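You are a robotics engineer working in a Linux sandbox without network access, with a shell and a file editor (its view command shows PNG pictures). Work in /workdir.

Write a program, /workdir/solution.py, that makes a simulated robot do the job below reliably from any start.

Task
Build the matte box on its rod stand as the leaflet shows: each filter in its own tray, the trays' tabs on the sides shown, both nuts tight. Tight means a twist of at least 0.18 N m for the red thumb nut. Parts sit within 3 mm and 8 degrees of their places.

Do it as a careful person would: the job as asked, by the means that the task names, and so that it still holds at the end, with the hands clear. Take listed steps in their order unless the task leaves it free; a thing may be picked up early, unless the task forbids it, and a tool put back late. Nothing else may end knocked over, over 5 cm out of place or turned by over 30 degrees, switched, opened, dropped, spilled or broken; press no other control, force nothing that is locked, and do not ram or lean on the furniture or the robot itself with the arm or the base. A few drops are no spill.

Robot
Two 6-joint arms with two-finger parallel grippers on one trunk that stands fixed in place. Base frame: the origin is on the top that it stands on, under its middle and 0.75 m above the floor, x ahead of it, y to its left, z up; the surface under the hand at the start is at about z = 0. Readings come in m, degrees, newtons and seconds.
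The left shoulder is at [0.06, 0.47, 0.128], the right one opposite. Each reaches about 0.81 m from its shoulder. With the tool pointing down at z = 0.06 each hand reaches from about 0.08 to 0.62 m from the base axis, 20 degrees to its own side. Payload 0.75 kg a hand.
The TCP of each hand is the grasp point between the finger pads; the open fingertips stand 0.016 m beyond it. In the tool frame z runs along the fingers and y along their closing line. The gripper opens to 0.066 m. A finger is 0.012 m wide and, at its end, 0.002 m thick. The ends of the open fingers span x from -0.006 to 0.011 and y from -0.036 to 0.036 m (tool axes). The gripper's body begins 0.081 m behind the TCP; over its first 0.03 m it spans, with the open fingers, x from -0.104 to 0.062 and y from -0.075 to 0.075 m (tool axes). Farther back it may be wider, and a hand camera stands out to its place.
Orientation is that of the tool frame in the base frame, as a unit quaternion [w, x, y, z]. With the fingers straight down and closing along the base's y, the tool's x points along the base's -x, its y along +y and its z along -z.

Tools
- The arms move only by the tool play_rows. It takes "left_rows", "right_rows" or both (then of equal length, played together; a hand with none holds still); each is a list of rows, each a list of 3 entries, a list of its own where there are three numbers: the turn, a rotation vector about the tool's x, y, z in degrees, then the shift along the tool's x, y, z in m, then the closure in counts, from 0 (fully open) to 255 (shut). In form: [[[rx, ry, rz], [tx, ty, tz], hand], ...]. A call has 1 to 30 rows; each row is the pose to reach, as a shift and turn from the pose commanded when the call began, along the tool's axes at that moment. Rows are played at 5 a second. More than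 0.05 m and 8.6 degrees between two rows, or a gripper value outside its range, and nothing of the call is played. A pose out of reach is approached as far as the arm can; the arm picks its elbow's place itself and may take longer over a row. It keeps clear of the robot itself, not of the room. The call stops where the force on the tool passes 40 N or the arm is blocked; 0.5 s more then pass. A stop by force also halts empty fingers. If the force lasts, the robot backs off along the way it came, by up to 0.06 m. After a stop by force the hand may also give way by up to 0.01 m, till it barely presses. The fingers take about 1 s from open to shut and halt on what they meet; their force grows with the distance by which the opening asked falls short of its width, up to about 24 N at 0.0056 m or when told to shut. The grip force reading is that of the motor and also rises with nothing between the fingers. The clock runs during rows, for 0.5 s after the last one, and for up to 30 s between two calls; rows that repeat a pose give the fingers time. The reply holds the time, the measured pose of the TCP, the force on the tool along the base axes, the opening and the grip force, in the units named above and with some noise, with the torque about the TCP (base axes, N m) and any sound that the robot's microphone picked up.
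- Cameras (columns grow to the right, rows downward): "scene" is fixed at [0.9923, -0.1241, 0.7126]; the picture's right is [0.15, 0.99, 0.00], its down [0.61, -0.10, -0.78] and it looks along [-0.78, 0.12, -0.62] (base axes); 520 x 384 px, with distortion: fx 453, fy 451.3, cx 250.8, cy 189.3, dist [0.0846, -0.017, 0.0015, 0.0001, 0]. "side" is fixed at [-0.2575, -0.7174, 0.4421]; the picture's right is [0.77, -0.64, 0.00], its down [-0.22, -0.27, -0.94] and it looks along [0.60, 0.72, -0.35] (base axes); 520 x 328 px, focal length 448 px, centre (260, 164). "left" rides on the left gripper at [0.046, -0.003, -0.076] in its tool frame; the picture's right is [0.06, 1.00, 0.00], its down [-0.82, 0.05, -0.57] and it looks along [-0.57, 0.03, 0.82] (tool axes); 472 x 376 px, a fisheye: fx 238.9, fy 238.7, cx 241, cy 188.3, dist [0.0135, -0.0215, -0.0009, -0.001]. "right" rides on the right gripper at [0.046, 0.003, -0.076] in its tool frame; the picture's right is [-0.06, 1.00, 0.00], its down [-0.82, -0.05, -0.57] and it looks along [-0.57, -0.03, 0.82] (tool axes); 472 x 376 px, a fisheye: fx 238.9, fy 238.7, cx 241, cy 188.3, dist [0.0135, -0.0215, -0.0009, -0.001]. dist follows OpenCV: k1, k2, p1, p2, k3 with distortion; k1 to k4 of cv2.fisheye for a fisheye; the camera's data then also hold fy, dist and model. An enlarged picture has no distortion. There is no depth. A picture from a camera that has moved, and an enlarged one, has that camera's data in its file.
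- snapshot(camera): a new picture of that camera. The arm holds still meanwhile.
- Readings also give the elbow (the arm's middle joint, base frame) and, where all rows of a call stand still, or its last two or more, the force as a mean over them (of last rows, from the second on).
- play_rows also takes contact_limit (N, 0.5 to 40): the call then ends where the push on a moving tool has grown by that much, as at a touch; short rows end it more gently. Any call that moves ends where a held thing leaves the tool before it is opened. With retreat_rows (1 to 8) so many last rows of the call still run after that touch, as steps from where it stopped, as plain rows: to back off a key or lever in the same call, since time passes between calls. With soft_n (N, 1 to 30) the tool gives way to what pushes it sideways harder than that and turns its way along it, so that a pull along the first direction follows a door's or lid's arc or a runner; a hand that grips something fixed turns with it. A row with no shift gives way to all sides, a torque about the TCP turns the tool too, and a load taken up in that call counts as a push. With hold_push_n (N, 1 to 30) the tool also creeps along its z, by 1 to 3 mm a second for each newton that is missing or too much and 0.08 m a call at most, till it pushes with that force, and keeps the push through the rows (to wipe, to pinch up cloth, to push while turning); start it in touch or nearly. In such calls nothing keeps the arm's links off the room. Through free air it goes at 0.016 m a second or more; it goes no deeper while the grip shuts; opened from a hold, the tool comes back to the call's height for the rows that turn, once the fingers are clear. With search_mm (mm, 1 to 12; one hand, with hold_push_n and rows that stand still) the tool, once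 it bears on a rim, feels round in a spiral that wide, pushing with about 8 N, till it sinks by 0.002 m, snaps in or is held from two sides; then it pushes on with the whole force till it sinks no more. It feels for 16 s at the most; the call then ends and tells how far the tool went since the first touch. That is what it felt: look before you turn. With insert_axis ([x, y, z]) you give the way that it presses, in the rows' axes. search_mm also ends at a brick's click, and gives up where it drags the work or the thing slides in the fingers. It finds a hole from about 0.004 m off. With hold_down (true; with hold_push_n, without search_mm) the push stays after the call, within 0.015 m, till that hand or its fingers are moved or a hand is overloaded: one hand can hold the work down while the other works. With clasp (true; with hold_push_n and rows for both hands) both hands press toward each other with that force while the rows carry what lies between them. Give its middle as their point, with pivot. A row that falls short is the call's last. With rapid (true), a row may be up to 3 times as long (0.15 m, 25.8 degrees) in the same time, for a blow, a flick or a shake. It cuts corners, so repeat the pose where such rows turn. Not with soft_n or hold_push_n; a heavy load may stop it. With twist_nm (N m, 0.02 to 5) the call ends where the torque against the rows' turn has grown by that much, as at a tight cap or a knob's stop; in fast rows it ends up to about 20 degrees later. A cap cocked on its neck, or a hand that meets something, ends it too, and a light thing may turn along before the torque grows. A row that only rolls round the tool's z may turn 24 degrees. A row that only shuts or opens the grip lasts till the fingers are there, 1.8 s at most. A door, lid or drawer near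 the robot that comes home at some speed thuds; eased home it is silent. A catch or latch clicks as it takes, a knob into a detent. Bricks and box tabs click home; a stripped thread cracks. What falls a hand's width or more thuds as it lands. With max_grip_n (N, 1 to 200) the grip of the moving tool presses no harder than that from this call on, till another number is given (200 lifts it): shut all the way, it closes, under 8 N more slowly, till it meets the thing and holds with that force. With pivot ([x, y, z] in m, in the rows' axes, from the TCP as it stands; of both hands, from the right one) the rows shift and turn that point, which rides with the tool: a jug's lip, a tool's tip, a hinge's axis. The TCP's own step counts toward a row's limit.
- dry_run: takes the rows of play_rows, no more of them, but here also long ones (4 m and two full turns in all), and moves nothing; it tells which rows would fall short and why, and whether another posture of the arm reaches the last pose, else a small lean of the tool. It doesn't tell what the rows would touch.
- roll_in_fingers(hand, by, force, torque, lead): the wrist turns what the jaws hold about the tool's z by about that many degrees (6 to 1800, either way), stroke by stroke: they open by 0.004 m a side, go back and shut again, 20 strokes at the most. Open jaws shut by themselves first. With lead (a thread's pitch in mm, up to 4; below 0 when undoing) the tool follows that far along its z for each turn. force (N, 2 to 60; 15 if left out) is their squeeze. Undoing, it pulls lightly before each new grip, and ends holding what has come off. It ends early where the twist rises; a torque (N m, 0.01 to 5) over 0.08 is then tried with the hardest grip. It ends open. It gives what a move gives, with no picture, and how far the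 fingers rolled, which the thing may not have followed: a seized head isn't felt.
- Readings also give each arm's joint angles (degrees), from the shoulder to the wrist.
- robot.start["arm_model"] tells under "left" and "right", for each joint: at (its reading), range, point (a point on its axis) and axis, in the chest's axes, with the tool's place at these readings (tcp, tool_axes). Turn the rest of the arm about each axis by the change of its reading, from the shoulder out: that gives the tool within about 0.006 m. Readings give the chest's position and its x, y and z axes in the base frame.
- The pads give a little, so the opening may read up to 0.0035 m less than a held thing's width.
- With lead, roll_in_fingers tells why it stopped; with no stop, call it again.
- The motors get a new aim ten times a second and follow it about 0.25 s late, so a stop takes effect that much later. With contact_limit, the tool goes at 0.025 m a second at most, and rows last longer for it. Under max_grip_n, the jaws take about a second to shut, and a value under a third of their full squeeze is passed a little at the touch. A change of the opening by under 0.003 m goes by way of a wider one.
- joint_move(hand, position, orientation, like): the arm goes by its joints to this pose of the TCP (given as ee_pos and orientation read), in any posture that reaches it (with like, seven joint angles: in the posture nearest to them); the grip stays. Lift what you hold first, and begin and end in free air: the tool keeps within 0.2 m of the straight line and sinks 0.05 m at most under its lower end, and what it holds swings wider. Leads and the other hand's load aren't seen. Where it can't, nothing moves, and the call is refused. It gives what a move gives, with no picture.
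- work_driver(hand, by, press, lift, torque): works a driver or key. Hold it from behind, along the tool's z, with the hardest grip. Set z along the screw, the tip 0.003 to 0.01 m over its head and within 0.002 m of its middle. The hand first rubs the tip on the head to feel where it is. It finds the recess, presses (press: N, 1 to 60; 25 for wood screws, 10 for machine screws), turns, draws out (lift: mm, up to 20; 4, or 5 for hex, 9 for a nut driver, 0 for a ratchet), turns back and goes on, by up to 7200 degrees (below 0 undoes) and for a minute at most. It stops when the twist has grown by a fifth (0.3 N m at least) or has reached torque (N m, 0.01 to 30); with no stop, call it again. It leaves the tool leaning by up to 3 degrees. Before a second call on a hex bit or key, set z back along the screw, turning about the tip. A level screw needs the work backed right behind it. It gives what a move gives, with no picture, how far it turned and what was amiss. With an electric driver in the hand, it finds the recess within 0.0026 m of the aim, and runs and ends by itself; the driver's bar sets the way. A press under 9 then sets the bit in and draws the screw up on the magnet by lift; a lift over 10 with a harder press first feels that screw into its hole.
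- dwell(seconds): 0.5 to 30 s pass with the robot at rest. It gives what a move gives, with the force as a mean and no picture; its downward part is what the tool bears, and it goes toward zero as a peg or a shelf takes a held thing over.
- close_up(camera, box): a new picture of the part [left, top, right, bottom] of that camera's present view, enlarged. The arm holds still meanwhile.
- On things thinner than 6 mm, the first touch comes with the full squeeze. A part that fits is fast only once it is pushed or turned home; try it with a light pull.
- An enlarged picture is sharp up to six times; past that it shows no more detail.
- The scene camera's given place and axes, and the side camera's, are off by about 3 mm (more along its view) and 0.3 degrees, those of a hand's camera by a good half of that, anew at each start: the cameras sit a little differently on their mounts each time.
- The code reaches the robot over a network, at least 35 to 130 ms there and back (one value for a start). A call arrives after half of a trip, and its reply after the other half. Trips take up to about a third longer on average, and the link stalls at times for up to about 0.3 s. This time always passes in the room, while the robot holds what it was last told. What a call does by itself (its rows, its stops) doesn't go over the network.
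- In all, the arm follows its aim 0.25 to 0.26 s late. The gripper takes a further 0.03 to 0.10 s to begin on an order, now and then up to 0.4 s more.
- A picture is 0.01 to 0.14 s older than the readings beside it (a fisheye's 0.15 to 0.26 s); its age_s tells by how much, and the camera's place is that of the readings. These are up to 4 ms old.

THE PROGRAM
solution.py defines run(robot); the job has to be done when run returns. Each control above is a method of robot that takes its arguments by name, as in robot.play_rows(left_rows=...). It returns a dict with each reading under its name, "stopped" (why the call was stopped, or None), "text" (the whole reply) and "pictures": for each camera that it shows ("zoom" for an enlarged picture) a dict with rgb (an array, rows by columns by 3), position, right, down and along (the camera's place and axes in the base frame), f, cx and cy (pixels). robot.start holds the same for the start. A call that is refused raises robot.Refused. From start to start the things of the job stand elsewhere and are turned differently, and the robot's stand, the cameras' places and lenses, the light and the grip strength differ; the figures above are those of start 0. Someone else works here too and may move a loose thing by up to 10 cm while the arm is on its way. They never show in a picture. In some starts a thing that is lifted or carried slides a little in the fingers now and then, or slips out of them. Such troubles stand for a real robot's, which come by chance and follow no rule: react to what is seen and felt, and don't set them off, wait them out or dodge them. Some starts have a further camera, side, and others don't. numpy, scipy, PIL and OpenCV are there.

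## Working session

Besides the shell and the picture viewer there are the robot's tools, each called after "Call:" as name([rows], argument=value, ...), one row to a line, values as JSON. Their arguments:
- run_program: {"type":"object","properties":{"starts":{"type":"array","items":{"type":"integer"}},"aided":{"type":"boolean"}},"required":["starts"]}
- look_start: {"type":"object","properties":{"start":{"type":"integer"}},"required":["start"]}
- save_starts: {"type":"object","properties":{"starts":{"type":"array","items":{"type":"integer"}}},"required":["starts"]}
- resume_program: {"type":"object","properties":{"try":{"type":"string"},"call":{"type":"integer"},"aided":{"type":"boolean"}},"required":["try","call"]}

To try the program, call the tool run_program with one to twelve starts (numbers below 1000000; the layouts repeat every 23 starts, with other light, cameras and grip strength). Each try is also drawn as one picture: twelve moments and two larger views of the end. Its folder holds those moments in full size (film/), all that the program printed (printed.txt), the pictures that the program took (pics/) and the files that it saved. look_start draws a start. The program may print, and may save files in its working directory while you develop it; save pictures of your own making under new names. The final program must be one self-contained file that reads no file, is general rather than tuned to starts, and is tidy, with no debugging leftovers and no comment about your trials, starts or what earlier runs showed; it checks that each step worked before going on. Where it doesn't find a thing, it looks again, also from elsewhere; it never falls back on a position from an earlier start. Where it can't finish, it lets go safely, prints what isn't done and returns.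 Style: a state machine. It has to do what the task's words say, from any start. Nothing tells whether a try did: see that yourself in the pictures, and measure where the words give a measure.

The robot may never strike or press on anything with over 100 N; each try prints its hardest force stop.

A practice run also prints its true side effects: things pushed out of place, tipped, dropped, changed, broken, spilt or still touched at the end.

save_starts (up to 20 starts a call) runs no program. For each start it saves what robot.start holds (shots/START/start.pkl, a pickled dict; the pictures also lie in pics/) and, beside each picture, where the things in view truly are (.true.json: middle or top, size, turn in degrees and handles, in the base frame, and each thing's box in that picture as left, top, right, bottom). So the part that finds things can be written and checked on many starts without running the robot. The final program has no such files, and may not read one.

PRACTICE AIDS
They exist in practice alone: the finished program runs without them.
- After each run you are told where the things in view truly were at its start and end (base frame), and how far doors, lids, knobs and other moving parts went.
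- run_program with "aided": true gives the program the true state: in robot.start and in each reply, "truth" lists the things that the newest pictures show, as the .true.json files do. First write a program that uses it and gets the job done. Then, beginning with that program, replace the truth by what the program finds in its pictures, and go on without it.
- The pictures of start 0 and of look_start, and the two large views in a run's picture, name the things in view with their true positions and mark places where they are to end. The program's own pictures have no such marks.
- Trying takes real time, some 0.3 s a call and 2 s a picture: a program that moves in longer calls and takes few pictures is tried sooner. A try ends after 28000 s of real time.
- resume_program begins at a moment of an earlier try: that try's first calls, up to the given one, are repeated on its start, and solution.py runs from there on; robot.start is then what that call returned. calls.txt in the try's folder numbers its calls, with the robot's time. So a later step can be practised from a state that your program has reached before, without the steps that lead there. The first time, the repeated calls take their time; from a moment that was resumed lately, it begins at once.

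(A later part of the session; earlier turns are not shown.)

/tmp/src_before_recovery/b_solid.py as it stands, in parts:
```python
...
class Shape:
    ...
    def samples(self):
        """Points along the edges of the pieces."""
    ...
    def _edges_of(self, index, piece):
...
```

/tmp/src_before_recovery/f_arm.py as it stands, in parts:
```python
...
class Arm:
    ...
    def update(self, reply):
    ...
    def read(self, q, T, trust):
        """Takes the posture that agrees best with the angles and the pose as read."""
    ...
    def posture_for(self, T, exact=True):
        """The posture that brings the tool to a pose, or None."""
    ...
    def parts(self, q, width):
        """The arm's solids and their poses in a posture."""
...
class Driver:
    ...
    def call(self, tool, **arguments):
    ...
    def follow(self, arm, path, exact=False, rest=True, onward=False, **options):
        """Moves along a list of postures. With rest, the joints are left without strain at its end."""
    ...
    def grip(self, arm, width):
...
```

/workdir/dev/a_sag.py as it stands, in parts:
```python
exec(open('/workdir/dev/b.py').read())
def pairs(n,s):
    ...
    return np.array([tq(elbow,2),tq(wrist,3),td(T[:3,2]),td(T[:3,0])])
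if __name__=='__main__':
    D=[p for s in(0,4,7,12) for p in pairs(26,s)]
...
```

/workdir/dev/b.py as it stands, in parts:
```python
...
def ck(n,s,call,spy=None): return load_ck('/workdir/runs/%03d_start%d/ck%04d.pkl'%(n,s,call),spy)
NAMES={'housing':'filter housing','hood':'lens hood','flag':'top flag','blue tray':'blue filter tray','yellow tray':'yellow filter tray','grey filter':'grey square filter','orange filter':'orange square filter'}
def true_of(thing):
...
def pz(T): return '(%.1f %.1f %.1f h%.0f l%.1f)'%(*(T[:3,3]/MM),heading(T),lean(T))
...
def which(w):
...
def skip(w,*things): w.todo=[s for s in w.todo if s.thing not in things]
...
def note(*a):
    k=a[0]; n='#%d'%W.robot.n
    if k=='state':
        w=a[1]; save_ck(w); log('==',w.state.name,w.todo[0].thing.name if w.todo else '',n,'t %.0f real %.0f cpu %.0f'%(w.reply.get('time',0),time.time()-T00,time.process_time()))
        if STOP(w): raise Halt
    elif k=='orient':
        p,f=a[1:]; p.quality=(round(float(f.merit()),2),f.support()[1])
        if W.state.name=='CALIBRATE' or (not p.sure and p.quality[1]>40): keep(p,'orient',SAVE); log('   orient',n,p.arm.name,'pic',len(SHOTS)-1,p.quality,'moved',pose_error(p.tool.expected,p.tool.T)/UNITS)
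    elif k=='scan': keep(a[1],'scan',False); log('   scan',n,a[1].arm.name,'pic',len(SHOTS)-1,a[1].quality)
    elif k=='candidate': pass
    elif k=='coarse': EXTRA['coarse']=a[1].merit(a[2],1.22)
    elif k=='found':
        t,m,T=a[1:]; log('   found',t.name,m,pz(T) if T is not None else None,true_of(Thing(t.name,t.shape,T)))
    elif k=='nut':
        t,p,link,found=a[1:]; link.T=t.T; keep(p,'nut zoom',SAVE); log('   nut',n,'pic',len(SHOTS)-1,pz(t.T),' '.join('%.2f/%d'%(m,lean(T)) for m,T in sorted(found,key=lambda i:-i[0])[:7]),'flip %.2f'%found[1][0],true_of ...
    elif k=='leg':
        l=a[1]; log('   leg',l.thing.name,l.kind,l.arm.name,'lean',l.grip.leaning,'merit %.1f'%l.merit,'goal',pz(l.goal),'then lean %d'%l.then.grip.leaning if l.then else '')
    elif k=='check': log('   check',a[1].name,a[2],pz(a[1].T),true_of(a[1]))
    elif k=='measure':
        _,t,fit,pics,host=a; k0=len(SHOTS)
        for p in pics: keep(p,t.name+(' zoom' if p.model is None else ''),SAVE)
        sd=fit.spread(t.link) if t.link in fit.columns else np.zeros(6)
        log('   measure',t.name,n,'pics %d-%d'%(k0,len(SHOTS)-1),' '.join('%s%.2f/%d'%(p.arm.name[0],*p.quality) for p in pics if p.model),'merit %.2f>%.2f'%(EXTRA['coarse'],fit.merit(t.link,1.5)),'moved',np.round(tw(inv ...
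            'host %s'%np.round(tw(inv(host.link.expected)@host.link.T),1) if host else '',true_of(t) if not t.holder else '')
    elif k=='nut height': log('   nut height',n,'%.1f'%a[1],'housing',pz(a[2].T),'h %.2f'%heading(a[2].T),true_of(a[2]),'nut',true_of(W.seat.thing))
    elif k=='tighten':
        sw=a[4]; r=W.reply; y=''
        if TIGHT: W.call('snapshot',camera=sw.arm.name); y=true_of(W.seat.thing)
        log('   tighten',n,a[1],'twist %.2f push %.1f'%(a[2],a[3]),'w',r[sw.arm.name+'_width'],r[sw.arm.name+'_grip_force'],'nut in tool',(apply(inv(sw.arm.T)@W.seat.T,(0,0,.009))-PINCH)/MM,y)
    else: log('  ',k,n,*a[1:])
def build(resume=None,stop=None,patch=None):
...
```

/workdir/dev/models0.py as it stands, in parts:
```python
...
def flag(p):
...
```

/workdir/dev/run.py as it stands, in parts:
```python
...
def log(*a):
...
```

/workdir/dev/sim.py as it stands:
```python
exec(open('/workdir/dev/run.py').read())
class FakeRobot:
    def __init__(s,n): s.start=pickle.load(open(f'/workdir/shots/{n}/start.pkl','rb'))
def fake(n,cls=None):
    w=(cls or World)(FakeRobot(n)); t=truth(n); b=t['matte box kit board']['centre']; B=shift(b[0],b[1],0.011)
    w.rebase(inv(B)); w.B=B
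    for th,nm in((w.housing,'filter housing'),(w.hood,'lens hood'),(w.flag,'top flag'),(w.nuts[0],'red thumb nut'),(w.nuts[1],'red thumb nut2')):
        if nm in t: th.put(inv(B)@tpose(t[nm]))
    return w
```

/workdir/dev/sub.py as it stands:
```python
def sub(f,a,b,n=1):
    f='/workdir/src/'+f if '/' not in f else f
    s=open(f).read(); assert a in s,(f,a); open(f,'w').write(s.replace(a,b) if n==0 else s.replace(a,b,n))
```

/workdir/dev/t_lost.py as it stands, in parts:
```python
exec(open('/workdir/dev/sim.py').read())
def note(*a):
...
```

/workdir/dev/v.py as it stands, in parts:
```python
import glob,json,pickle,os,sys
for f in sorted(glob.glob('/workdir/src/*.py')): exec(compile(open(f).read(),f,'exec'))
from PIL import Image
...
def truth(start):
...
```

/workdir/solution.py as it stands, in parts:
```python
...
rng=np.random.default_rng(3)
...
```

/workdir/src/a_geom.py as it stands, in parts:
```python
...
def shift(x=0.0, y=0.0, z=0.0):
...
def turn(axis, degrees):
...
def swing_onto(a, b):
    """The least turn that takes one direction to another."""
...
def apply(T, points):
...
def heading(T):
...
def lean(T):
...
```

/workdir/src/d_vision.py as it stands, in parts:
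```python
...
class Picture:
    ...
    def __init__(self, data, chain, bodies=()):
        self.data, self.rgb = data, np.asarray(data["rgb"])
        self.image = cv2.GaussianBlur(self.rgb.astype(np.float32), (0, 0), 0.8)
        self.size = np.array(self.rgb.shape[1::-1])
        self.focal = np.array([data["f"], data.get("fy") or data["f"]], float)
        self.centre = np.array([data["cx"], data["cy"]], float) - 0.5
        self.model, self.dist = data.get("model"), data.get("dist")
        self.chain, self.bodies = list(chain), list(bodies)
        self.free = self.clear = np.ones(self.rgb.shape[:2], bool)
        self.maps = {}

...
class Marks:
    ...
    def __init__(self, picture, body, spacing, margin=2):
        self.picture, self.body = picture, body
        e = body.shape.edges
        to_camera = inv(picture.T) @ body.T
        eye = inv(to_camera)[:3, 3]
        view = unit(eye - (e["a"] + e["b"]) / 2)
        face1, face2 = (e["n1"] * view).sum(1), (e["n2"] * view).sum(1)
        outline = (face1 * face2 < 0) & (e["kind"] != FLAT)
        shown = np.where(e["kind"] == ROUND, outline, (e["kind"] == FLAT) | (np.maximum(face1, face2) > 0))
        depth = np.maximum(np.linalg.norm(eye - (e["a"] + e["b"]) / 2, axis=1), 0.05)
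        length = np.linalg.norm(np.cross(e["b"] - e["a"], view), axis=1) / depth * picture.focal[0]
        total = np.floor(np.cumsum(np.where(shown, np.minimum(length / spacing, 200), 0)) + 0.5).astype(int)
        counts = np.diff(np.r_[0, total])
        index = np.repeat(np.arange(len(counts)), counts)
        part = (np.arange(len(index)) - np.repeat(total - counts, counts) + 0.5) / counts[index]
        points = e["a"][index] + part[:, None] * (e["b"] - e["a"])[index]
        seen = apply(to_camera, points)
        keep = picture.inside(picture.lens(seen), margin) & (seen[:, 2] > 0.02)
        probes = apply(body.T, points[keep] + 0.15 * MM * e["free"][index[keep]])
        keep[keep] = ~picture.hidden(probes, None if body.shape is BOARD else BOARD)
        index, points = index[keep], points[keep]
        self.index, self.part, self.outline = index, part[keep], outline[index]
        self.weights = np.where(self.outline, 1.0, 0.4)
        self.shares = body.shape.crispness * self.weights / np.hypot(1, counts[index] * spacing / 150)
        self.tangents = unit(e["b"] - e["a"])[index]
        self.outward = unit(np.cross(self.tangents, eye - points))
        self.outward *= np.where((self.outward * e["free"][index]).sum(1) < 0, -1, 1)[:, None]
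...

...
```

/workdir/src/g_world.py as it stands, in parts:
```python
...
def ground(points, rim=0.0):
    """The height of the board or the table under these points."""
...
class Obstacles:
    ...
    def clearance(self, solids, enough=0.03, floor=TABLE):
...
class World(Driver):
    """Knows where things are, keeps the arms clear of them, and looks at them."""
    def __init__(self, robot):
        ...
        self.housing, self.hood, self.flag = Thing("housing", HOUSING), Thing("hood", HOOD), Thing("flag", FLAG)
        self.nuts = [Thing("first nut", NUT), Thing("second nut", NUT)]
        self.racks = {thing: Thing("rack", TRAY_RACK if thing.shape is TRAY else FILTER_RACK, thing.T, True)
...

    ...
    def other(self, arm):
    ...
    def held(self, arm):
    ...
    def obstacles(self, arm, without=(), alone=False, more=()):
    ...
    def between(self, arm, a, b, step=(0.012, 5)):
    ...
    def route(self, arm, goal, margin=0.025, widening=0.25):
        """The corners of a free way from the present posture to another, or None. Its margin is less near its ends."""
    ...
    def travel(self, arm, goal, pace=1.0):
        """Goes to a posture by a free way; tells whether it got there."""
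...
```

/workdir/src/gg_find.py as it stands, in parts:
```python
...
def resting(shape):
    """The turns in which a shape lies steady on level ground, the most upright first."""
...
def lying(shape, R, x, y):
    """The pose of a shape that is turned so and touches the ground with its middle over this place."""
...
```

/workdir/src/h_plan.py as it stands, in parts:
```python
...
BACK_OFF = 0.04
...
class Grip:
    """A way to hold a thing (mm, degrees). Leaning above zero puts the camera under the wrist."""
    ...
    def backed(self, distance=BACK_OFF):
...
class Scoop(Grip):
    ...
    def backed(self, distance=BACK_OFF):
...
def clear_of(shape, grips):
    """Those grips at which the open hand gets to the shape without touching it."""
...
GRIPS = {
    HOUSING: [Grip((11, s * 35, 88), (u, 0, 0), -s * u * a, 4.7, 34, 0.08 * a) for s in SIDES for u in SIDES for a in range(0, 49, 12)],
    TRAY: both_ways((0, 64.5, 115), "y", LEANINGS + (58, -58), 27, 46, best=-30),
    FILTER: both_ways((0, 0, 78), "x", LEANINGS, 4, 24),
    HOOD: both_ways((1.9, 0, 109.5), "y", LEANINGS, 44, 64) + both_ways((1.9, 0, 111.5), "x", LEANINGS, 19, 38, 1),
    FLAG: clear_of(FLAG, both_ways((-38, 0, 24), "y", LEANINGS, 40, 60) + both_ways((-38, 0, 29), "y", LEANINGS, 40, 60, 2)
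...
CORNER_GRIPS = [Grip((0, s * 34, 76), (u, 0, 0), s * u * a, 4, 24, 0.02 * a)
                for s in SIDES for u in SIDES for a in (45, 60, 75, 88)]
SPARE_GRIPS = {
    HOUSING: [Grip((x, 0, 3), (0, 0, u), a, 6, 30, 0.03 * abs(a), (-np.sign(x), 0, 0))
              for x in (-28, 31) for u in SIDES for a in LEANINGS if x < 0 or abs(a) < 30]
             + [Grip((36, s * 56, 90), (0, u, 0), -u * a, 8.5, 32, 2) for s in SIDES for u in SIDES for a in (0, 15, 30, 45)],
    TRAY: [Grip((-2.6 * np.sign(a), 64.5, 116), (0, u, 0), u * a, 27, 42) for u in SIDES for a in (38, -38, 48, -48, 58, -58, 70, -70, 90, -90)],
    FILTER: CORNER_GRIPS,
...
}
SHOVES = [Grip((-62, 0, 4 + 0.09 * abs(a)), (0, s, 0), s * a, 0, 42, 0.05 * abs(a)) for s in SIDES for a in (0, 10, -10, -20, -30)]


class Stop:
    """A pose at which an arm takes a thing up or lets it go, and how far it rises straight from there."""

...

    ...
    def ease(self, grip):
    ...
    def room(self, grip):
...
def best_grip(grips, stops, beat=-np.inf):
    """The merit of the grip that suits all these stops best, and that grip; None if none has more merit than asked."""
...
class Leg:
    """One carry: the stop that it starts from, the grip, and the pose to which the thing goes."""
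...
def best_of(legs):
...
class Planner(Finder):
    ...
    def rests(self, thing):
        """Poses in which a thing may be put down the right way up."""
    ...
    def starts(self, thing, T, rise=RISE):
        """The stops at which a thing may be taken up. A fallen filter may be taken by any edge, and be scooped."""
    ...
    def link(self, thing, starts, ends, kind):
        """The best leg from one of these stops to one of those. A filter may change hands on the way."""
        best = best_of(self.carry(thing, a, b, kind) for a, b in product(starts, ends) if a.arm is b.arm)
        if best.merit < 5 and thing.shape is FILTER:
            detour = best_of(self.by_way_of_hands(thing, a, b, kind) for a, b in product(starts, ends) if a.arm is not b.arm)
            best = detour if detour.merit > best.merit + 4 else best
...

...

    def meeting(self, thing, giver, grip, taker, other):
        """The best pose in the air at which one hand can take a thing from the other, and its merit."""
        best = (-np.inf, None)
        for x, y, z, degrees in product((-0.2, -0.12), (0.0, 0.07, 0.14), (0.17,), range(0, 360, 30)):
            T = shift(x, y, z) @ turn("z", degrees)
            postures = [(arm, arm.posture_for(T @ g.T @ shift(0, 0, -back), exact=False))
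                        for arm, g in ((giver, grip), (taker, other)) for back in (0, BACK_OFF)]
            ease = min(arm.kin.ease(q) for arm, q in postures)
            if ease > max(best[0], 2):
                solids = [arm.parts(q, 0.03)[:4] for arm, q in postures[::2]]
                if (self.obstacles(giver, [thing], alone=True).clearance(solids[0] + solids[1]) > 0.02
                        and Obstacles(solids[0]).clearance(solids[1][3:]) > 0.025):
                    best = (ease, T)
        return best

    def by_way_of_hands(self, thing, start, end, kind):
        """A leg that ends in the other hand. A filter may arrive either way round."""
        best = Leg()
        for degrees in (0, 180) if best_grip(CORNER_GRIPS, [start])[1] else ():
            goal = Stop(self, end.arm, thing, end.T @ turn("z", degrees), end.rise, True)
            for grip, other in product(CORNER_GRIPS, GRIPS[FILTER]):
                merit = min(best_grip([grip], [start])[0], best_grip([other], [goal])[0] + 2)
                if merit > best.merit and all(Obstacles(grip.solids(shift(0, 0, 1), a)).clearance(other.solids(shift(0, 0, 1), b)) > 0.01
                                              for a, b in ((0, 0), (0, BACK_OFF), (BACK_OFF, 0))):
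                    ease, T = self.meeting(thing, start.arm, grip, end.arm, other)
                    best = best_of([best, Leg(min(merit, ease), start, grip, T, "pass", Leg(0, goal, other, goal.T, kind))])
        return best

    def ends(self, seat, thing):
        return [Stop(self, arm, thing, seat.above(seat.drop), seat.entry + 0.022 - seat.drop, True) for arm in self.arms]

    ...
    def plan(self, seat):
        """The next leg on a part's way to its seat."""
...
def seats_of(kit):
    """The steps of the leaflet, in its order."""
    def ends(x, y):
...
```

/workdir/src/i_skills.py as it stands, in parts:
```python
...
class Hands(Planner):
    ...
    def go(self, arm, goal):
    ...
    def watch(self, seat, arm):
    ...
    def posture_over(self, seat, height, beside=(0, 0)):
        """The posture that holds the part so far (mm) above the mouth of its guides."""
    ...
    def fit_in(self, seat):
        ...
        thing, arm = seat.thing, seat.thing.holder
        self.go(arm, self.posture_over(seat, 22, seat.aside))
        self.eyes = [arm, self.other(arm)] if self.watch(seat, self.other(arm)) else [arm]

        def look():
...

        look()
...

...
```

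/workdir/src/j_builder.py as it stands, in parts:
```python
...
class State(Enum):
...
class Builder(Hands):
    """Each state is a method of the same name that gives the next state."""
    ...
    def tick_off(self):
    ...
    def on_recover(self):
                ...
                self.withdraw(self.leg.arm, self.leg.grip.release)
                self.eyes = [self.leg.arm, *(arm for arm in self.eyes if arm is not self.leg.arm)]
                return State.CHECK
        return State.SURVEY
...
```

```bash
cd /workdir && python3 - <<'E'
exec(open('dev/sub.py').read())
sub('i_skills.py','''        self.go(arm, self.posture_over(seat, 22, seat.aside))
        self.eyes = [arm, self.other(arm)] if self.watch(seat, self.other(arm)) else [arm]
''','''        self.eyes = [arm]
        self.go(arm, self.posture_over(seat, 22, seat.aside))
        if self.watch(seat, self.other(arm)):
            self.eyes.append(self.other(arm))
''')
sub('j_builder.py','''                self.eyes = [self.leg.arm, *(arm for arm in self.eyes if arm is not self.leg.arm)]
''','')
E
cat > dev/t_fall.py <<'E'
exec(open('/workdir/dev/sim.py').read())
def d(l): return '--' if l.grip is None else '%s%s%s%+d:%.0f'%(l.arm.name[0],'' if l.kind=='fit' else '>'+l.kind[0],'S%d'%l.start.scoop if l.start.scoop else '',l.grip.leaning,l.merit)
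def setup(n,name):
    w=fake(n,Hands)
    if 'top flag' in truth(n): w.flag.put(lying(FLAG,turn('z',heading(w.flag.T))@turn('y',truth(n)['top flag']['tilt']),*apply(w.flag.T,[0,0,.024])[:2]))
    for t in w.nuts: t.put(lying(NUT,np.eye(4),*t.T[:2,3]))
    for seat in seats_of(w):
        if seat.thing.name==name: return w,seat
        seat.thing.put(seat.T)
def chain(w,seat):
    out=[]; t0=time.time()
    for k in range(8):
        l=w.plan(seat); out.append(d(l))
        if l.grip is None: break
        if l.kind=='shove': out[-1]+='(%d)'%(gap(l.start.T,l.goal)[0]/MM); seat.thing.put(shift(*(l.goal-l.start.T)[:3,3]*(1-0.005/gap(l.start.T,l.goal)[0]))@seat.thing.T); continue
        if l.then: l=l.then; out.append(d(l))
        if l.kind=='fit': break
        seat.thing.put(l.goal)
    return ' '.join(out)+' %.0fs'%(time.time()-t0)
if __name__=='__main__':
    name=sys.argv[1]; rng=np.random.default_rng(int(sys.argv[3]) if len(sys.argv)>3 else 0)
    for k in range(int(sys.argv[2])):
        n=int(rng.integers(23)); w,seat=setup(n,name); t=seat.thing; home=t.middle; t.link=None; t.last_seen=home
        faces=resting(t.shape) if t.shape is not NUT else [np.eye(4),turn('y',180),turn('y',90)]
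        if t.shape in(FILTER,TRAY): faces=[R for R in faces if abs(R[2,0])>0.9]
        while True:
            s=rng.uniform(0.1,0.9); p=home*s+(1-s)*apply(seat.T,t.shape.middle)+rng.normal(0,.05,3); R=faces[rng.integers(len(faces))]
            T=lying(t.shape,turn('z',rng.uniform(0,360))@R,*p[:2])
            if w.obstacles(w.left,[w.board],alone=True).clearance([(t.shape,T)],floor=-1)>0.001 and ground(p)==0: break
        t.put(T); print(n,(p[:2]/MM).astype(int),'lean %d'%lean(T),'xz %.1f'%T[2,0],chain(w,seat),flush=True)
E
(timeout 500 python3 dev/t_fall.py "grey filter" 14 > /tmp/f0.txt 2>&1 &
(timeout 240 python3 dev/t_fall.py "blue tray" 10; timeout 240 python3 dev/t_fall.py "flag" 10) > /tmp/f1.txt 2>&1; wait); cat /tmp/f0.txt; echo; cat /tmp/f1.txt
```

```text
19 [-10 286] lean 89 xz 1.0 l>s+0:11(35) l>pS30-45:14 r-12:0 4s
22 [-42 252] lean 89 xz -1.0 -- 3s
19 [-229  -13] lean 89 xz -1.0 -- 4s
13 [-214   72] lean 89 xz 1.0 r>s-20:10(15) -- 5s
16 [-228   52] lean 89 xz -1.0 rS30-48:8 1s
10 [-12 229] lean 89 xz 1.0 l>s+0:11(95) l>pS30-45:14 r-12:0 3s
7 [ -8 201] lean 89 xz -1.0 l>s+10:10(35) l>s-30:10(145) l>pS30+60:13 r+24:0 5s
12 [-228   45] lean 89 xz 1.0 -- 3s
3 [-20 170] lean 89 xz 1.0 l>s+0:11(24) l>s+0:11(132) l>pS30+60:13 r+24:0 6s
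9 [-40 266] lean 89 xz -1.0 l>s+30:9(75) l>pS30+60:14 r+0:0 3s
4 [-49 258] lean 89 xz -1.0 l>s+0:11(14) l>s-10:10(15) -- 6s
15 [-31 161] lean 89 xz 1.0 l>s-10:10(155) l>pS30-45:14 r-12:0 3s
14 [-40 207] lean 89 xz 1.0 -- 2s
22 [  5 241] lean 89 xz 1.0 l>s+0:11(85) l>pS30-45:14 r-12:0 3s

19 [-24 106] lean 89 xz -1.0 -- 2s
0 [-106  172] lean 89 xz -1.0 -- 3s
16 [-243   51] lean 89 xz -1.0 -- 2s
10 [-15 146] lean 89 xz -1.0 l-90:5 0s
6 [-218   55] lean 89 xz -1.0 -- 3s
18 [-238   22] lean 89 xz 1.0 -- 3s
2 [-255  127] lean 89 xz 1.0 r-90:15 0s
13 [-250   13] lean 89 xz -1.0 -- 4s
11 [-234    1] lean 89 xz -1.0 -- 2s
21 [-256    6] lean 89 xz -1.0 -- 3s
19 [ -41 -176] lean 90 xz 0.8 -- 9s
11 [  63 -300] lean 90 xz 0.8 -- 10s
10 [ -62 -248] lean 174 xz 0.1 -- 10s
16 [   7 -150] lean 90 xz 0.8 -- 6s
6 [ -65 -255] lean 67 xz 0.7 r-48:4 12s
17 [ -40 -154] lean 90 xz 0.8 -- 11s
19 [-178 -188] lean 29 xz -0.5 r-12:13 0s
22 [ -82 -193] lean 90 xz 0.8 -- 14s
2 [ -65 -217] lean 90 xz 0.8 -- 13s
16 [ -52 -185] lean 90 xz 0.8 -- 11s
```

```bash
cd /workdir && cat > dev/t1.py <<'E'
__name__='x'
exec(open('/workdir/dev/t_fall.py').read())
w,seat=setup(6,'blue tray'); t=seat.thing; t.last_seen=t.middle
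for R in [R for R in resting(TRAY) if abs(R[2,0])>0.9]:
  for a in (0,90,180,270):
    T=lying(TRAY,turn('z',a)@R,0.0,0.15); t.put(T)
    print('xz',T[2,0].round(),'top dir',T[:2,2].round(1))
    for arm in w.arms[:1]:
        s=Stop(w,arm,t,T); e=w.ends(seat,t)[w.arms.index(arm)]; rk=[Stop(w,arm,t,P) for P in w.rests(t)]
        print('  ',arm.name,' '.join('%+d/%+d:%d,%d[%d %d %d]'%(g.leaning,g.T[1,1],s.ease(g),s.room(g)/MM if s.ease(g)>0 else -99,e.ease(g),rk[0].ease(g),rk[1].ease(g)) for g in SPARE_GRIPS[TRAY] if s.ease(g)>-20))
E
python3 dev/t1.py
```

```text
xz 1.0 top dir [-1.  0.]
   left -38/+0:-4,-99[-90 27 -10] +38/+0:34,-32[-90 -90 16] -48/+0:-10,-99[11 24 -90] +48/+0:28,-26[-90 -90 8] -58/+0:-16,-99[19 26 -90] +58/+0:27,-24[-90 -90 10] +70/+0:30,-16[-90 -90 19] +90/+0:32,4[-90 -90 6] +38/+0:-3,-99[-90 28 -8] -38/+0:34,-22[-90 -90 15] +48/+0:-9,-99[9 24 -90] -48/+0:28,-16[-90 -90 8] +58/+0:-15,-99[17 26 -90] -58/+0:27,-17[-90 -90 10] -70/+0:31,-14[-90 -90 20] -90/+0:31,-9[-90 -90 21]
xz 1.0 top dir [-0. -1.]
   left +90/+0:17,-21[-90 -90 6] -90/+0:19,-9[-90 -90 21]
xz 1.0 top dir [ 1. -0.]
   left 
xz 1.0 top dir [0. 1.]
   left -38/+0:-8,-99[-90 27 -10] +38/+0:35,-2[-90 -90 16] -48/+0:-15,-99[11 24 -90] +48/+0:31,-2[-90 -90 8] +58/+0:32,-4[-90 -90 10] +70/+0:28,-5[-90 -90 19] +90/+0:19,-13[-90 -90 6] +38/+0:-6,-99[-90 28 -8] -38/+0:34,-3[-90 -90 15] +48/+0:-14,-99[9 24 -90] -48/+0:32,-4[-90 -90 8] -58/+0:31,-5[-90 -90 10] -70/+0:27,-11[-90 -90 20] -90/+0:18,-12[-90 -90 21]
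xz -1.0 top dir [1. 0.]
   left -70/+0:1,-13[23 34 -90] -90/+0:20,0[30 42 -90] +70/+0:-3,-99[23 33 -90] +90/+0:19,-24[29 19 -90]
xz -1.0 top dir [0. 1.]
   left -38/+0:27,-15[-90 27 -10] +38/+0:-2,-99[-90 -90 16] -48/+0:21,-16[11 24 -90] +48/+0:-8,-99[-90 -90 8] -58/+0:21,-15[19 26 -90] +58/+0:-15,-99[-90 -90 10] -70/+0:27,-6[23 34 -90] -90/+0:31,-8[30 42 -90] +38/+0:28,-15[-90 28 -8] -38/+0:-3,-99[-90 -90 15] +48/+0:21,-14[9 24 -90] -48/+0:-10,-99[-90 -90 8] +58/+0:21,-15[17 26 -90] -58/+0:-15,-99[-90 -90 10] +70/+0:27,-16[23 33 -90] +90/+0:32,-8[29 19 -90]
xz -1.0 top dir [-1.  0.]
   left -38/+0:32,-13[-90 27 -10] +38/+0:-9,-99[-90 -90 16] -48/+0:30,-9[11 24 -90] +48/+0:-17,-99[-90 -90 8] -58/+0:28,-9[19 26 -90] -70/+0:25,-9[23 34 -90] -90/+0:17,0[30 42 -90] +38/+0:33,-17[-90 28 -8] -38/+0:-11,-99[-90 -90 15] +48/+0:31,-11[9 24 -90] -48/+0:-18,-99[-90 -90 8] +58/+0:29,-9[17 26 -90] +70/+0:25,-6[23 33 -90] +90/+0:18,-5[29 19 -90]
xz -1.0 top dir [-0. -1.]
   left 
```

```bash
cd /workdir && cat dev/t_lost.py; for a in "29 22 flag [232,233]"; do timeout 300 python3 dev/t_lost.py $a | tail -12; done; python3 - <<'E'
exec(open('dev/sim.py').read())
w=fake(0); print(w.left.kin.limits/DEG, w.left.kin.crank/DEG, w.left.kin.upper,w.left.kin.fore,w.left.kin.hand)
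for s,n in((FLAG,'flag'),(HOOD,'hood'),(HOUSING,'housing'),(TRAY,'tray')):
    print(n,[(R[2,:3].round(2).tolist(),round(-apply(R,s.points-s.samples.mean(0))[:,2].min()/MM)) for R in resting(s)])
E
```

```text
exec(open('/workdir/dev/sim.py').read())
def note(*a):
    if a[0]=='candidate' and V: print('    cand',(apply(a[1],SH.middle)/MM).round(0),'up',a[1][2,:3].round(2),'%.2f'%a[2],a[3])
V=len(sys.argv)>5
n,s,name,ks=int(sys.argv[1]),int(sys.argv[2]),sys.argv[3],eval(sys.argv[4])
w=fake(s%23,Hands); sh=recs(n,s)['shots']; thing=[t for t in w.everything if t.name==name][0]; SH=thing.shape
for t in w.everything:
    if t.name!='rack' and t.name in sh[ks[0]]['things']: t.put(sh[ks[0]]['things'][t.name][1])
thing.put(np.eye(4)); thing.lose(); pics=[]
for k in ks:
    d=sh[k]; arm=getattr(w,d['arm']); arm.base,arm.offsets=d['base'],d['offsets']
    B=[Body(t.shape,t.chain,t.firm) for t in w.things]+[Body(shape,[Link(d['tool']@inv(arm.model(d['q']))@T)],False) for shape,T in arm.parts(d['q'],d['width'])]+[Body(shape,[Link(T)],False) for shape,T in w.trunk]
    pics.append(Picture(d['data'],[Link(d['tool'],(1.5,.3)),Link(d['mount'])],B))
c=eval(sys.argv[5]) if V else None
t0=time.time(); tiles=w.busy_tiles(pics,(c[0]-.17,c[0]+.17,c[1]-.17,c[1]+.17) if c else BENCH); print('tiles',np.round(tiles[:6],2).tolist())
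postures=[np.eye(4)]+resting(SH)
m,T=w.recognise(SH,pics,[(t,postures+ASKEW*(k<3)) for k,t in enumerate(tiles[:10])],True)
print('best %.2f'%m,(apply(T,SH.middle)/MM).round(1),T[2,:3].round(2),'%.0f s'%(time.time()-t0),len(ASKEW))
for p in pics: p.bodies=[Body(b.shape,b.chain,False) for b in p.bodies]+[Body(SH,[Link(T)])]
sheet([overlay(p,1.3) for p in pics],cols=2 if len(pics)<5 else 3)
if os.environ.get('M'):
    ims=[]
    for p in pics:
        im=p.rgb.copy(); im[~p.clear]//=3; im[p.odd]=(im[p.odd]*0.4+np.array([150,0,150])).astype(np.uint8); ims+= [np.asarray(p.rgb),im]
    sheet(ims,cols=4)
tiles [[-0.11, -0.12], [-0.02, -0.12]]
best 0.63 [-73.4 -82.1  10.8] [ 0.18  0.04 -0.98] 20 s 61
[[-175.  175.]
 [-104.   70.]
 [   2.  178.]
 [-175.  175.]
 [-105.  126.]
 [-175.  175.]] 11.215307583121227 0.3059192867408003 0.3000186827515913 0.1997499937421776
flag [([-0.5, 0.0, 0.87], 12), ([0.69, 0.62, 0.39], 44), ([0.69, -0.62, 0.39], 44), ([1.0, 0.0, 0.0], 39), ([0.79, 0.61, -0.0], 43), ([0.79, -0.61, -0.0], 43), ([0.09, 0.0, -1.0], 13)]
hood [([0.0, 0.0, 1.0], 61), ([1.0, 0.0, 0.0], 24), ([0.33, 0.95, 0.0], 61), ([0.33, -0.95, 0.0], 61), ([-1.0, 0.0, 0.0], 40), ([-0.56, 0.0, -0.83], 61)]
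housing [([0.0, 0.0, 1.0], 45), ([0.0, 1.0, 0.0], 62), ([-0.0, -1.0, 0.0], 62), ([-1.0, 0.0, 0.0], 24), ([0.27, 0.96, 0.0], 64), ([0.27, -0.96, 0.0], 64), ([0.87, 0.0, -0.5], 45), ([-0.0, 0.0, -1.0], 61)]
tray [([1.0, 0.0, 0.0], 5), ([-1.0, 0.0, 0.0], 5)]
```

```bash
cd /workdir && grep -n "SPARE_GRIPS\|CORNER_GRIPS" src/*.py && cat src/b_solid.py | sed -n 1,159p
```

```text
src/h_plan.py:76:CORNER_GRIPS = [Grip((0, s * 34, 76), (u, 0, 0), s * u * a, 4, 24, 0.02 * a)
src/h_plan.py:78:SPARE_GRIPS = {
src/h_plan.py:83:    FILTER: CORNER_GRIPS,
src/h_plan.py:226:            spare = SPARE_GRIPS[thing.shape] if max(lean(start.T), lean(end.T)) > 40 else []
src/h_plan.py:352:                    if max(best_grip(GRIPS[FILTER] + CORNER_GRIPS, [start])[0] for start in starts) > 6:
src/h_plan.py:377:        for degrees in (0, 180) if best_grip(CORNER_GRIPS, [start])[1] else ():
src/h_plan.py:379:            for grip, other in product(CORNER_GRIPS, GRIPS[FILTER]):
# ---------------------------------------------------------------- solids

FLAT, CONVEX, ROUND = range(3)


class Piece:
    """A convex solid lofted between two polygons given in mm."""

    def __init__(self, low, high, bevel=0.0, smooth=False, bore=None, drawn=True):
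        n = len(low)
        self.points = np.vstack([low, high]).astype(float) * MM
        self.bevel, self.bore, self.drawn = bevel * MM, bore, drawn
        faces = [list(range(n)), list(range(n, 2 * n))]
        faces += [[i, (i + 1) % n, n + (i + 1) % n, n + i] for i in range(n)]
        normals, offsets = [], []
        for face in faces:
            corners = self.points[face]
            middle = corners.mean(0)
            normal = unit(np.cross(corners - middle, np.roll(corners, -1, 0) - middle).sum(0) * 1e6)
            normal *= np.sign(normal @ (middle - self.points.mean(0)))
            normals.append(normal)
            offsets.append(normal @ middle)
        self.normals, self.offsets = np.array(normals), np.array(offsets)
        self.edges = []
        for i in range(n):
            j = (i + 1) % n
            self.edges += [(i, j, 0, 2 + i, False), (n + i, n + j, 1, 2 + i, False),
                           (j, n + j, 2 + i, 2 + j, smooth)]


def prism(outline, axis, low, high, **options):
    """A polygon drawn out along an axis; its coordinates are the two other axes in order."""
    return Piece(*(np.insert(np.array(outline, float), "xyz".index(axis), level, axis=1)
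                   for level in (low, high)), **options)


def box(x0, x1, y0, y1, z0, z1, **options):
    return prism([(x0, y0), (x1, y0), (x1, y1), (x0, y1)], "z", z0, z1, **options)


def circle(a, b, radius, n=24):
    angle = np.arange(n) * 2 * np.pi / n
    radius = radius * 2 / (1 + np.cos(np.pi / n))
    return np.c_[a + radius * np.cos(angle), b + radius * np.sin(angle)]


def rod(a, b, radius, axis, low, high, n=24, **options):
    return prism(circle(a, b, radius, n), axis, low, high, smooth=True, **options)


def cone(low, high):
    """A piece round the z axis between two circles, each given as (radius, level)."""
    return Piece(*(np.c_[circle(0, 0, radius), np.full(24, level)] for radius, level in (low, high)), smooth=True)


def ring(a, b, radius, axis, level, n=24):
    """The line segments of a circle that is drawn on a face."""
    points = np.insert(circle(a, b, radius, n), "xyz".index(axis), level, axis=1)
    return list(zip(points, np.roll(points, -1, 0)))


def frame(corners):
    """The line segments of a polygon that is drawn on a face."""
    return list(zip(corners, corners[1:] + corners[:1]))


class Shape:
    """A rigid thing: convex pieces, the edges of their union, and lines drawn on their faces."""

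    def __init__(self, pieces, lines=(), crispness=1.0):
        self.pieces, self.lines, self.crispness = pieces, list(lines), crispness
        self.points = np.vstack([p.points for p in pieces])
        self.low, self.high = self.points.min(0), self.points.max(0)
        self.middle = (self.low + self.high) / 2
        self.radius = np.linalg.norm(self.points - self.middle, axis=1).max()
        self.normals = np.vstack([p.normals for p in pieces]).astype(np.float32)
        self.offsets = np.concatenate([p.offsets for p in pieces]).astype(np.float32)
        self.first = np.cumsum([0] + [len(p.offsets) for p in pieces[:-1]])

    @cached_property
    def samples(self):
        """Points along the edges of the pieces."""
        runs = [np.linspace(p.points[i], p.points[j], 2 + int(np.linalg.norm(p.points[i] - p.points[j]) / (9 * MM)))
                for p in self.pieces for i, j, *_ in p.edges]
        points = np.vstack([self.points] + runs)
        return points[np.unique(np.round(points / (2 * MM)), axis=0, return_index=True)[1]]

    def distance(self, points):
        """A lower bound of the points' distance from the solid; below zero inside."""
        height = np.asarray(points, np.float32) @ self.normals.T - self.offsets
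        return np.maximum.reduceat(height, self.first, axis=1).min(1)

    def blocks(self, points, eye):
        """Which of the points the solid hides from the eye."""
        hidden = np.zeros(len(points), bool)
        ray = eye - points
        along = np.clip(((self.middle - points) * ray).sum(1) / (ray * ray).sum(1), 0, 1)
        near = np.linalg.norm(points + along[:, None] * ray - self.middle, axis=1) < self.radius
        if not near.any():
            return hidden
        points, ray = points[near], ray[near]
        height = points.astype(np.float32) @ self.normals.T - self.offsets
        slope = ray.astype(np.float32) @ self.normals.T
        slope[np.abs(slope) < 1e-9] = 1e-9
        t = -height / slope
        enter = np.maximum.reduceat(np.where(slope < 0, t, 0), self.first, axis=1)
        leave = np.minimum.reduceat(np.where(slope > 0, t, 1), self.first, axis=1)
        hit = leave > enter
        for k, piece in enumerate(self.pieces):
            if piece.bore is not None:
                y, z, radius = np.array(piece.bore) * MM
                ends = [points + s[:, k, None] * ray for s in (enter, leave)]
                hit[:, k] &= np.maximum(*(np.hypot(e[:, 1] - y, e[:, 2] - z) for e in ends)) > radius + 0.3 * MM
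        hidden[near] = hit.any(1)
        return hidden

    @cached_property
    def edges(self):
        """Arrays over the edges: ends a and b, face normals n1 and n2, the free side, the bevel and the kind."""
        rows = [row for k, piece in enumerate(self.pieces) if piece.drawn for row in self._edges_of(k, piece)]
        for k, (a, b) in enumerate(self.lines):
            a, b = np.array(a) * MM, np.array(b) * MM
            ways = np.vstack([np.eye(3), -np.eye(3)])
            free = ways[np.argmax(self.distance((a + b) / 2 + 0.3 * MM * ways))]
            rows.append((a, b, free, free, free, 0.0, FLAT, (-1, k, 0, 0.0, 1.0)))
        names = ("a", "b", "n1", "n2", "free", "bevel", "kind", "source")
        return {name: np.array(column) for name, column in zip(names, zip(*rows))}

    def _edges_of(self, index, piece):
        for i, j, f1, f2, smooth in piece.edges:
            a, b, n1, n2 = piece.points[i], piece.points[j], piece.normals[f1], piece.normals[f2]
            count = int(np.clip(np.linalg.norm(b - a) / MM, 1, 120))
            probes = a + ((np.arange(count) + 0.5) / count)[:, None] * (b - a)
            duals = np.linalg.pinv(np.array([n1, n2])).T
            sides = np.array([duals[0] - duals[1], duals[1] - duals[0], duals[0] + duals[1]])
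            filled = np.array([self.distance(probes + 0.05 * MM * side) < 0 for side in sides])
            code = np.where(~filled.any(0), 3, np.where(filled.sum(0) == 2, np.argmin(filled, 0), -1))
            cuts = np.r_[0, np.flatnonzero(np.diff(code)) + 1, count]
            for start, end in zip(cuts[:-1], cuts[1:]):
                if code[start] < 0 or (smooth and code[start] != 3):
                    continue
                convex = code[start] == 3
                s0, s1 = start / count, end / count
                yield (a + s0 * (b - a), a + s1 * (b - a), n1, n2, unit(sides[min(code[start], 2)]),
                       piece.bevel if convex and not smooth else 0.0,
                       ROUND if smooth else CONVEX if convex else FLAT, (index, i, j, s0, s1))


def clearance(a, b, a_in_b, enough):
    """About how far two shapes are apart, up to enough."""
    for one, other, T in ((a, b, a_in_b), (b, a, inv(a_in_b))):
        points = apply(T, one.samples)
        near = ((points > other.low - enough) & (points < other.high + enough)).all(1)
        if near.any():
            enough = min(enough, float(other.distance(points[near]).min()))
    return enough
```

```bash
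cd /workdir && cat > /tmp/e8.py <<'E'
exec(open('/workdir/dev/sub.py').read())
f='h_plan.py'
s=open('/workdir/src/'+f).read()
a=s.index("SPARE_GRIPS = {"); b=s.index("SHOVES =")
s=s[:a]+'''PINCHES = {
    HOUSING: [((x, 0, 3), "z", 6) for x in (-36, 36)] + [((36, s * 56, z), "y", 8.5) for s in SIDES for z in (50, 92)]
             + [((11, s * 35, 92), "x", 4.7) for s in SIDES],
    TRAY: [((0, 64.5, 116), "y", 27), ((0, 67, 116), "z", 28), ((0, 64.5, 116), "x", 10)]
          + [((0, s * 51.2, z), "y", 9.7) for s in SIDES for z in (30, 75)] + [((0, y, 2.7), "z", 5.4) for y in (-25, 25)],
    HOOD: [((1.9, 0, 113), "y", 44), ((1.9, 0, 113), "x", 19)],
    FLAG: [((-38, 0, 27), "y", 40), ((-37, 0, 32), "x", 16), ((-37, 0, 7), "y", 32), ((-37, 0, 7), "x", 4)],
}
'''+s[b:]
a=s.index("class Stop:")
s=s[:a]+'''@cache
def spare_grips(shape):
    """Grips from all sides, for a thing that doesn't stand as it should."""
    if shape is FILTER:
        return CORNER_GRIPS
    grips = []
    for (point, axis, thickness), s, leaning in product(PINCHES[shape], SIDES, range(-165, 181, 15)):
        closing, toward = s * np.eye(3)["xyz".index(axis)], np.eye(3)[0] if axis == "z" else -UP
        back = turn(closing, -leaning)[:3, :3] @ toward * 2
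        grips.append(Grip(point - back, closing, leaning, thickness, thickness + 18, 2, toward))
    return clear_of(shape, grips)


'''+s[a:]
open('/workdir/src/'+f,'w').write(s)
sub(f,"spare = SPARE_GRIPS[thing.shape] if","spare = spare_grips(thing.shape) if")
sub(f,'''        """The best leg from one of these stops to one of those. A filter may change hands on the way."""''','''        """The best leg from one of these stops to one of those. A filter or a fallen part may change hands on the way."""''')
sub(f,'''        if best.merit < 5 and thing.shape is FILTER:
''','''        if best.merit < 5 and (thing.shape is FILTER or thing.shape is not NUT and lean(starts[0].T) > 40 > lean(ends[0].T)):
''')
s=open('/workdir/src/'+f).read()
a=s.index("    def meeting("); b=s.index("    def ends(")
s=s[:a]+'''    def meeting(self, thing, giver, grip, taker, other):
        """The best pose in the air at which one hand can take a thing from the other, and its merit."""
        best, obstacles = (-np.inf, None), self.obstacles(giver, [thing], alone=True)
        for R in (np.eye(4), swing_onto(grip.way + other.way, -UP)):
            for x, y, degrees in product((-0.2, -0.12), (0.0, 0.07, 0.14), range(0, 360, 30)) if best[0] < 8 else ():
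                T = shift(x, y, 0.22) @ turn("z", degrees) @ R @ shift(*-thing.shape.middle)
                postures = [(arm, arm.posture_for(T @ g.backed(back), exact=False))
                            for arm, g in ((giver, grip), (taker, other)) for back in (0, BACK_OFF)]
                ease = min(arm.kin.ease(q) for arm, q in postures)
                if ease > max(best[0], 2):
                    solids = [arm.parts(q, 0.03)[:4] for arm, q in postures[::2]]
                    if (obstacles.clearance(solids[0] + solids[1] + [(thing.shape, T)]) > 0.02
                            and Obstacles(solids[0]).clearance(solids[1][3:]) > 0.025):
                        best = (ease, T)
        return best

    def by_way_of_hands(self, thing, start, end, kind):
        """A leg that ends in the other hand. A filter may arrive either way round."""
        best, firsts = Leg(), [(best_grip([grip], [start])[0], grip) for grip in spare_grips(thing.shape)]
        firsts = sorted((item for item in firsts if item[0] > 0), key=lambda item: -item[0])[:10]
        for degrees in (0, 180) if thing.shape is FILTER else (0,):
            goal = Stop(self, end.arm, thing, end.T @ turn("z", degrees), end.rise, end.letting_go)
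            for (merit, grip), other in product(firsts, GRIPS[thing.shape]):
                merit = min(merit, best_grip([other], [goal])[0] + 2)
                if merit > best.merit and leave_room(grip, other):
                    ease, T = self.meeting(thing, start.arm, grip, end.arm, other)
                    best = best_of([best, Leg(min(merit, ease), start, grip, T, "pass", Leg(0, goal, other, goal.T, kind))])
        return best

'''+s[b:]
a=s.index("class Stop:")
s=s[:a]+'''@cache
def leave_room(grip, other):
    """Whether two hands can have these grips on one thing at once."""
    return all(Obstacles(grip.solids(shift(0, 0, 1), a)).clearance(other.solids(shift(0, 0, 1), b)) > 0.01
               for a, b in ((0, 0), (0, BACK_OFF), (BACK_OFF, 0)))


'''+s[a:]
open('/workdir/src/'+f,'w').write(s)
sub('/workdir/dev/t_fall.py',"        if t.shape in(FILTER,TRAY): faces=[R for R in faces if abs(R[2,0])>0.9]","        faces=[R for R in faces if -apply(R,t.shape.points-t.shape.samples.mean(0))[:,2].min()<(0.02 if t.shape in(FILTER,TRAY,FLAG) else 0.05)] if t.shape is not NUT else faces")
E
python3 /tmp/e8.py
cat > build.py <<'E'
"""src/*.py -> solution.py"""
import glob,re,sys
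s=''.join(open(f).read() for f in sorted(glob.glob('/workdir/src/*.py')))
s=re.sub(r'\n\ndef note\(\*words\):\n    pass\n','\n\n',s)
s=re.sub(r'(?m)^ *note\(.*\)\n','',s)
def rep(a,b):
    global s
    assert a in s,a
    s=s.replace(a,b)
rep('''        rows = [row for k, piece in enumerate(self.pieces) if piece.drawn for row in self._edges_of(k, piece)]
        for k, (a, b) in enumerate(self.lines):''','''        rows = [row for piece in self.pieces if piece.drawn for row in self._edges_of(piece)]
        for a, b in self.lines:''')
rep(", FLAT, (-1, k, 0, 0.0, 1.0)))",", FLAT))"); rep(', "kind", "source")',', "kind")'); rep("def _edges_of(self, index, piece)","def _edges_of(self, piece)")
rep("else FLAT, (index, i, j, s0, s1))","else FLAT)")
rep("self.index, self.part, self.outline = index, part[keep], outline[index]","self.outline = outline[index]")
rep("self.data, self.rgb = data, np.asarray(data[\"rgb\"])","self.rgb = np.asarray(data[\"rgb\"])")
s=re.sub(r'\n*\n(# -{60,})',r'\n\n\n\1',s); s=re.sub(r'\n{4,}','\n\n\n',s)
s=open('/workdir/header.txt').read()+s
assert 'note(' not in s
compile(s,'solution.py','exec'); open(sys.argv[1] if len(sys.argv)>1 else '/workdir/solution.py','w').write(s); print(s.count('\n'),'lines')
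E
cat > header.txt <<'E'
"""Builds a matte box on its rod stand with two arms.

The kit's parts and the robot are modelled as solids. Fitting their edges to the hand cameras' pictures tells where
the parts lie and where the soft arms truly are. A planner picks the hand and the grip for each carry, and a state
machine (Builder, at the end) goes through the leaflet's steps, checks each, and recovers from what went amiss.
"""

E
python3 build.py /tmp/sol.py
(timeout 200 python3 dev/t_fall.py "blue tray" 12 > /tmp/f0.txt 2>&1 &
(timeout 200 python3 dev/t_fall.py "flag" 10) > /tmp/f1.txt 2>&1; wait); cat /tmp/f0.txt; echo; cat /tmp/f1.txt
```

```text
2677 lines
19 [-24 106] lean 89 xz -1.0 l>p+0:13 r-24:0 1s
0 [-106  172] lean 89 xz -1.0 l>p+0:13 r-24:0 1s
16 [-243   51] lean 89 xz -1.0 l>p-75:13 r-36:0 1s
10 [-15 146] lean 89 xz -1.0 l>p+0:13 r-24:0 1s
6 [-218   55] lean 89 xz -1.0 l>p+90:13 r-24:0 1s
18 [-238   22] lean 89 xz 1.0 r>p+75:11 l-48:0 1s
2 [-255  127] lean 89 xz 1.0 r-90:13 0s
13 [-250   13] lean 89 xz -1.0 r>p-135:13 l-58:0 1s
11 [-234    1] lean 89 xz -1.0 l>p+90:13 r-24:0 1s
21 [-256    6] lean 89 xz -1.0 l>p-30:13 r-24:0 1s
6 [-32 168] lean 89 xz -1.0 l-90:11 0s
15 [-259   -6] lean 89 xz -1.0 l>p+45:13 r-24:0 1s

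19 [ -41 -176] lean 174 xz 0.1 r>p-165:11 l-48:0 1s
11 [-130 -186] lean 29 xz -0.5 r-12:13 0s
2 [-126 -242] lean 29 xz -0.5 r+0:15 0s
6 [ -63 -186] lean 29 xz -0.5 r+0:15 0s
3 [  10 -156] lean 174 xz 0.1 r>p-165:12 l-36:0 1s
6 [ -14 -173] lean 174 xz 0.1 r>p-165:11 l-48:0 0s
22 [  -3 -116] lean 174 xz 0.1 r>p-165:10 l-48:0 0s
8 [ -84 -264] lean 29 xz -0.5 r+0:15 0s
10 [ -63 -168] lean 29 xz -0.5 r+0:15 0s
3 [-130 -215] lean 29 xz -0.5 r+12:11 0s
```

```bash
cd /workdir && (timeout 120 python3 dev/t_fall.py "housing" 8 > /tmp/f0.txt 2>&1 &
(timeout 70 python3 dev/t_fall.py "hood" 8; timeout 50 python3 dev/t_fall.py "first nut" 8) > /tmp/f1.txt 2>&1; wait); cat /tmp/f0.txt; echo; cat /tmp/f1.txt
```

```text
19 [  5 168] lean 0 xz 0.0 l>r-36:12 r+36:12 1s
18 [ 60 272] lean 119 xz 0.9 l>p-165:13 r+0:0 0s
20 [ -3 222] lean 89 xz -1.0 l>p-15:13 r-24:0 0s
20 [-11 254] lean 0 xz 0.0 l>r+36:11 r+0:15 1s
13 [-2 69] lean 89 xz -1.0 l>p-30:13 r-12:0 0s
8 [-41 198] lean 0 xz 0.0 r+48:6 0s
18 [ -5 201] lean 89 xz -1.0 l>p-15:13 r+0:0 0s
11 [-19 141] lean 119 xz 0.9 l>p-165:13 r+0:0 0s

19 [-253 -206] lean 89 xz -1.0 r>p+90:12 l>r+0:0 r+0:14 1s
0 [-150 -184] lean 89 xz -1.0 r>p+90:12 l>r+0:0 r+0:14 1s
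22 [-163 -230] lean 89 xz -1.0 r>p+90:13 l>r-12:0 r+24:12 1s
16 [-142 -311] lean 89 xz -1.0 r>p+90:13 l>r-12:0 r+12:13 1s
20 [-256 -153] lean 89 xz 1.0 r-24:13 0s
16 [-195 -185] lean 89 xz -1.0 r>p+90:13 l>r-12:0 r+12:13 1s
22 [-103 -207] lean 89 xz -1.0 r>r+45:13 r+0:15 1s
14 [-214 -230] lean 89 xz -1.0 r>r-24:13 r+0:14 1s
19 [-188    0] lean 90 xz -1.0 -- 22s
0 [-228   29] lean 90 xz -1.0 r>r-35:-1 l-25:11 13s
```

```bash
cd /workdir && cat >> dev/b.py <<'E'
DROPS={}
def inject(plan):
    """dev only: let go of a thing on its n-th travel at a share of the way, to practise the recovery"""
    DROPS.update({k:list(v) for k,v in plan.items()}); travel=World.travel
    def patched(w,arm,goal,pace=1.0):
        t=w.held(arm)
        if t is not None and t.name in DROPS:
            DROPS[t.name][0]-=1
            if DROPS[t.name][0]<0:
                frac=DROPS.pop(t.name)[1]; corners=w.route(arm,goal)
                if corners is None: return False
                path=[q for a,b in zip([arm.now]+corners,corners) for q in w.between(arm,a,b,(0.035,7))]
                w.follow(arm,path[:max(1,int(round(frac*len(path))))]); log('   INJECT drop',t.name,pz(t.T))
                w.grip(arm,min(OPEN,t.grip.thickness+0.02)); w.call('dwell',seconds=0.5); w.grip(arm,0.0); w.grip(arm,0.0005); w.grip(arm,0.0)
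                return False
        return travel(w,arm,goal,pace)
    World.travel=patched
def go_on():
    """dev only: a part that can't be done is skipped"""
    finish=Builder.on_finish
    def patched(w):
        if not w.todo: return finish(w)
        log('   GIVE UP',w.seat.thing.name,w.trouble); finish(w); t=w.todo.pop(0).thing
        if t is w.housing: return State.END
        if t.link is None: w.everything.remove(t)
        w.todo=[s for s in w.todo if s.host is not t]; w.setbacks=w.legs=0
        return State.PLAN
    Builder.on_finish=patched
E
cat > solution.py <<'E'
exec(open('/workdir/dev/b.py').read())
def patch(w):
    n=which(w); w.PATIENCE=4; go_on(); Builder.on_screw=lambda w:w.tick_off()
    if n==22: skip(w,*w.nuts,w.yellow,w.orange,w.hood,w.flag); inject({'housing':(0,.6),'blue tray':(0,.6),'grey filter':(0,.8)})
    if n==2: skip(w,w.blue,w.grey,w.yellow,w.orange); inject({'first nut':(0,.6),'second nut':(0,.8),'hood':(0,.5),'flag':(0,.6)})
    if n==16: skip(w,*w.nuts,w.blue,w.grey,w.hood,w.flag); inject({'yellow tray':(0,.85),'orange filter':(1,.5)})
    if n==1: skip(w,*w.nuts,w.yellow,w.orange); inject({'grey filter':(0,.6),'hood':(0,.8),'flag':(0,.4)})
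run=build(patch=patch,stop=lambda w:time.time()-T00>2000)
E
python3 - <<'E'
exec(open('/workdir/dev/sub.py').read())
sub('/workdir/dev/b.py',"'lean',l.grip.leaning,","'lean',l.grip.leaning,'scoop',l.start.scoop,'from',pz(l.start.T),")
E
python3 -c "exec(open('/workdir/solution.py').read())" && python3 -m pyflakes /tmp/sol.py 2>&1 | head
```

```text
python3.13: No module named pyflakes
```

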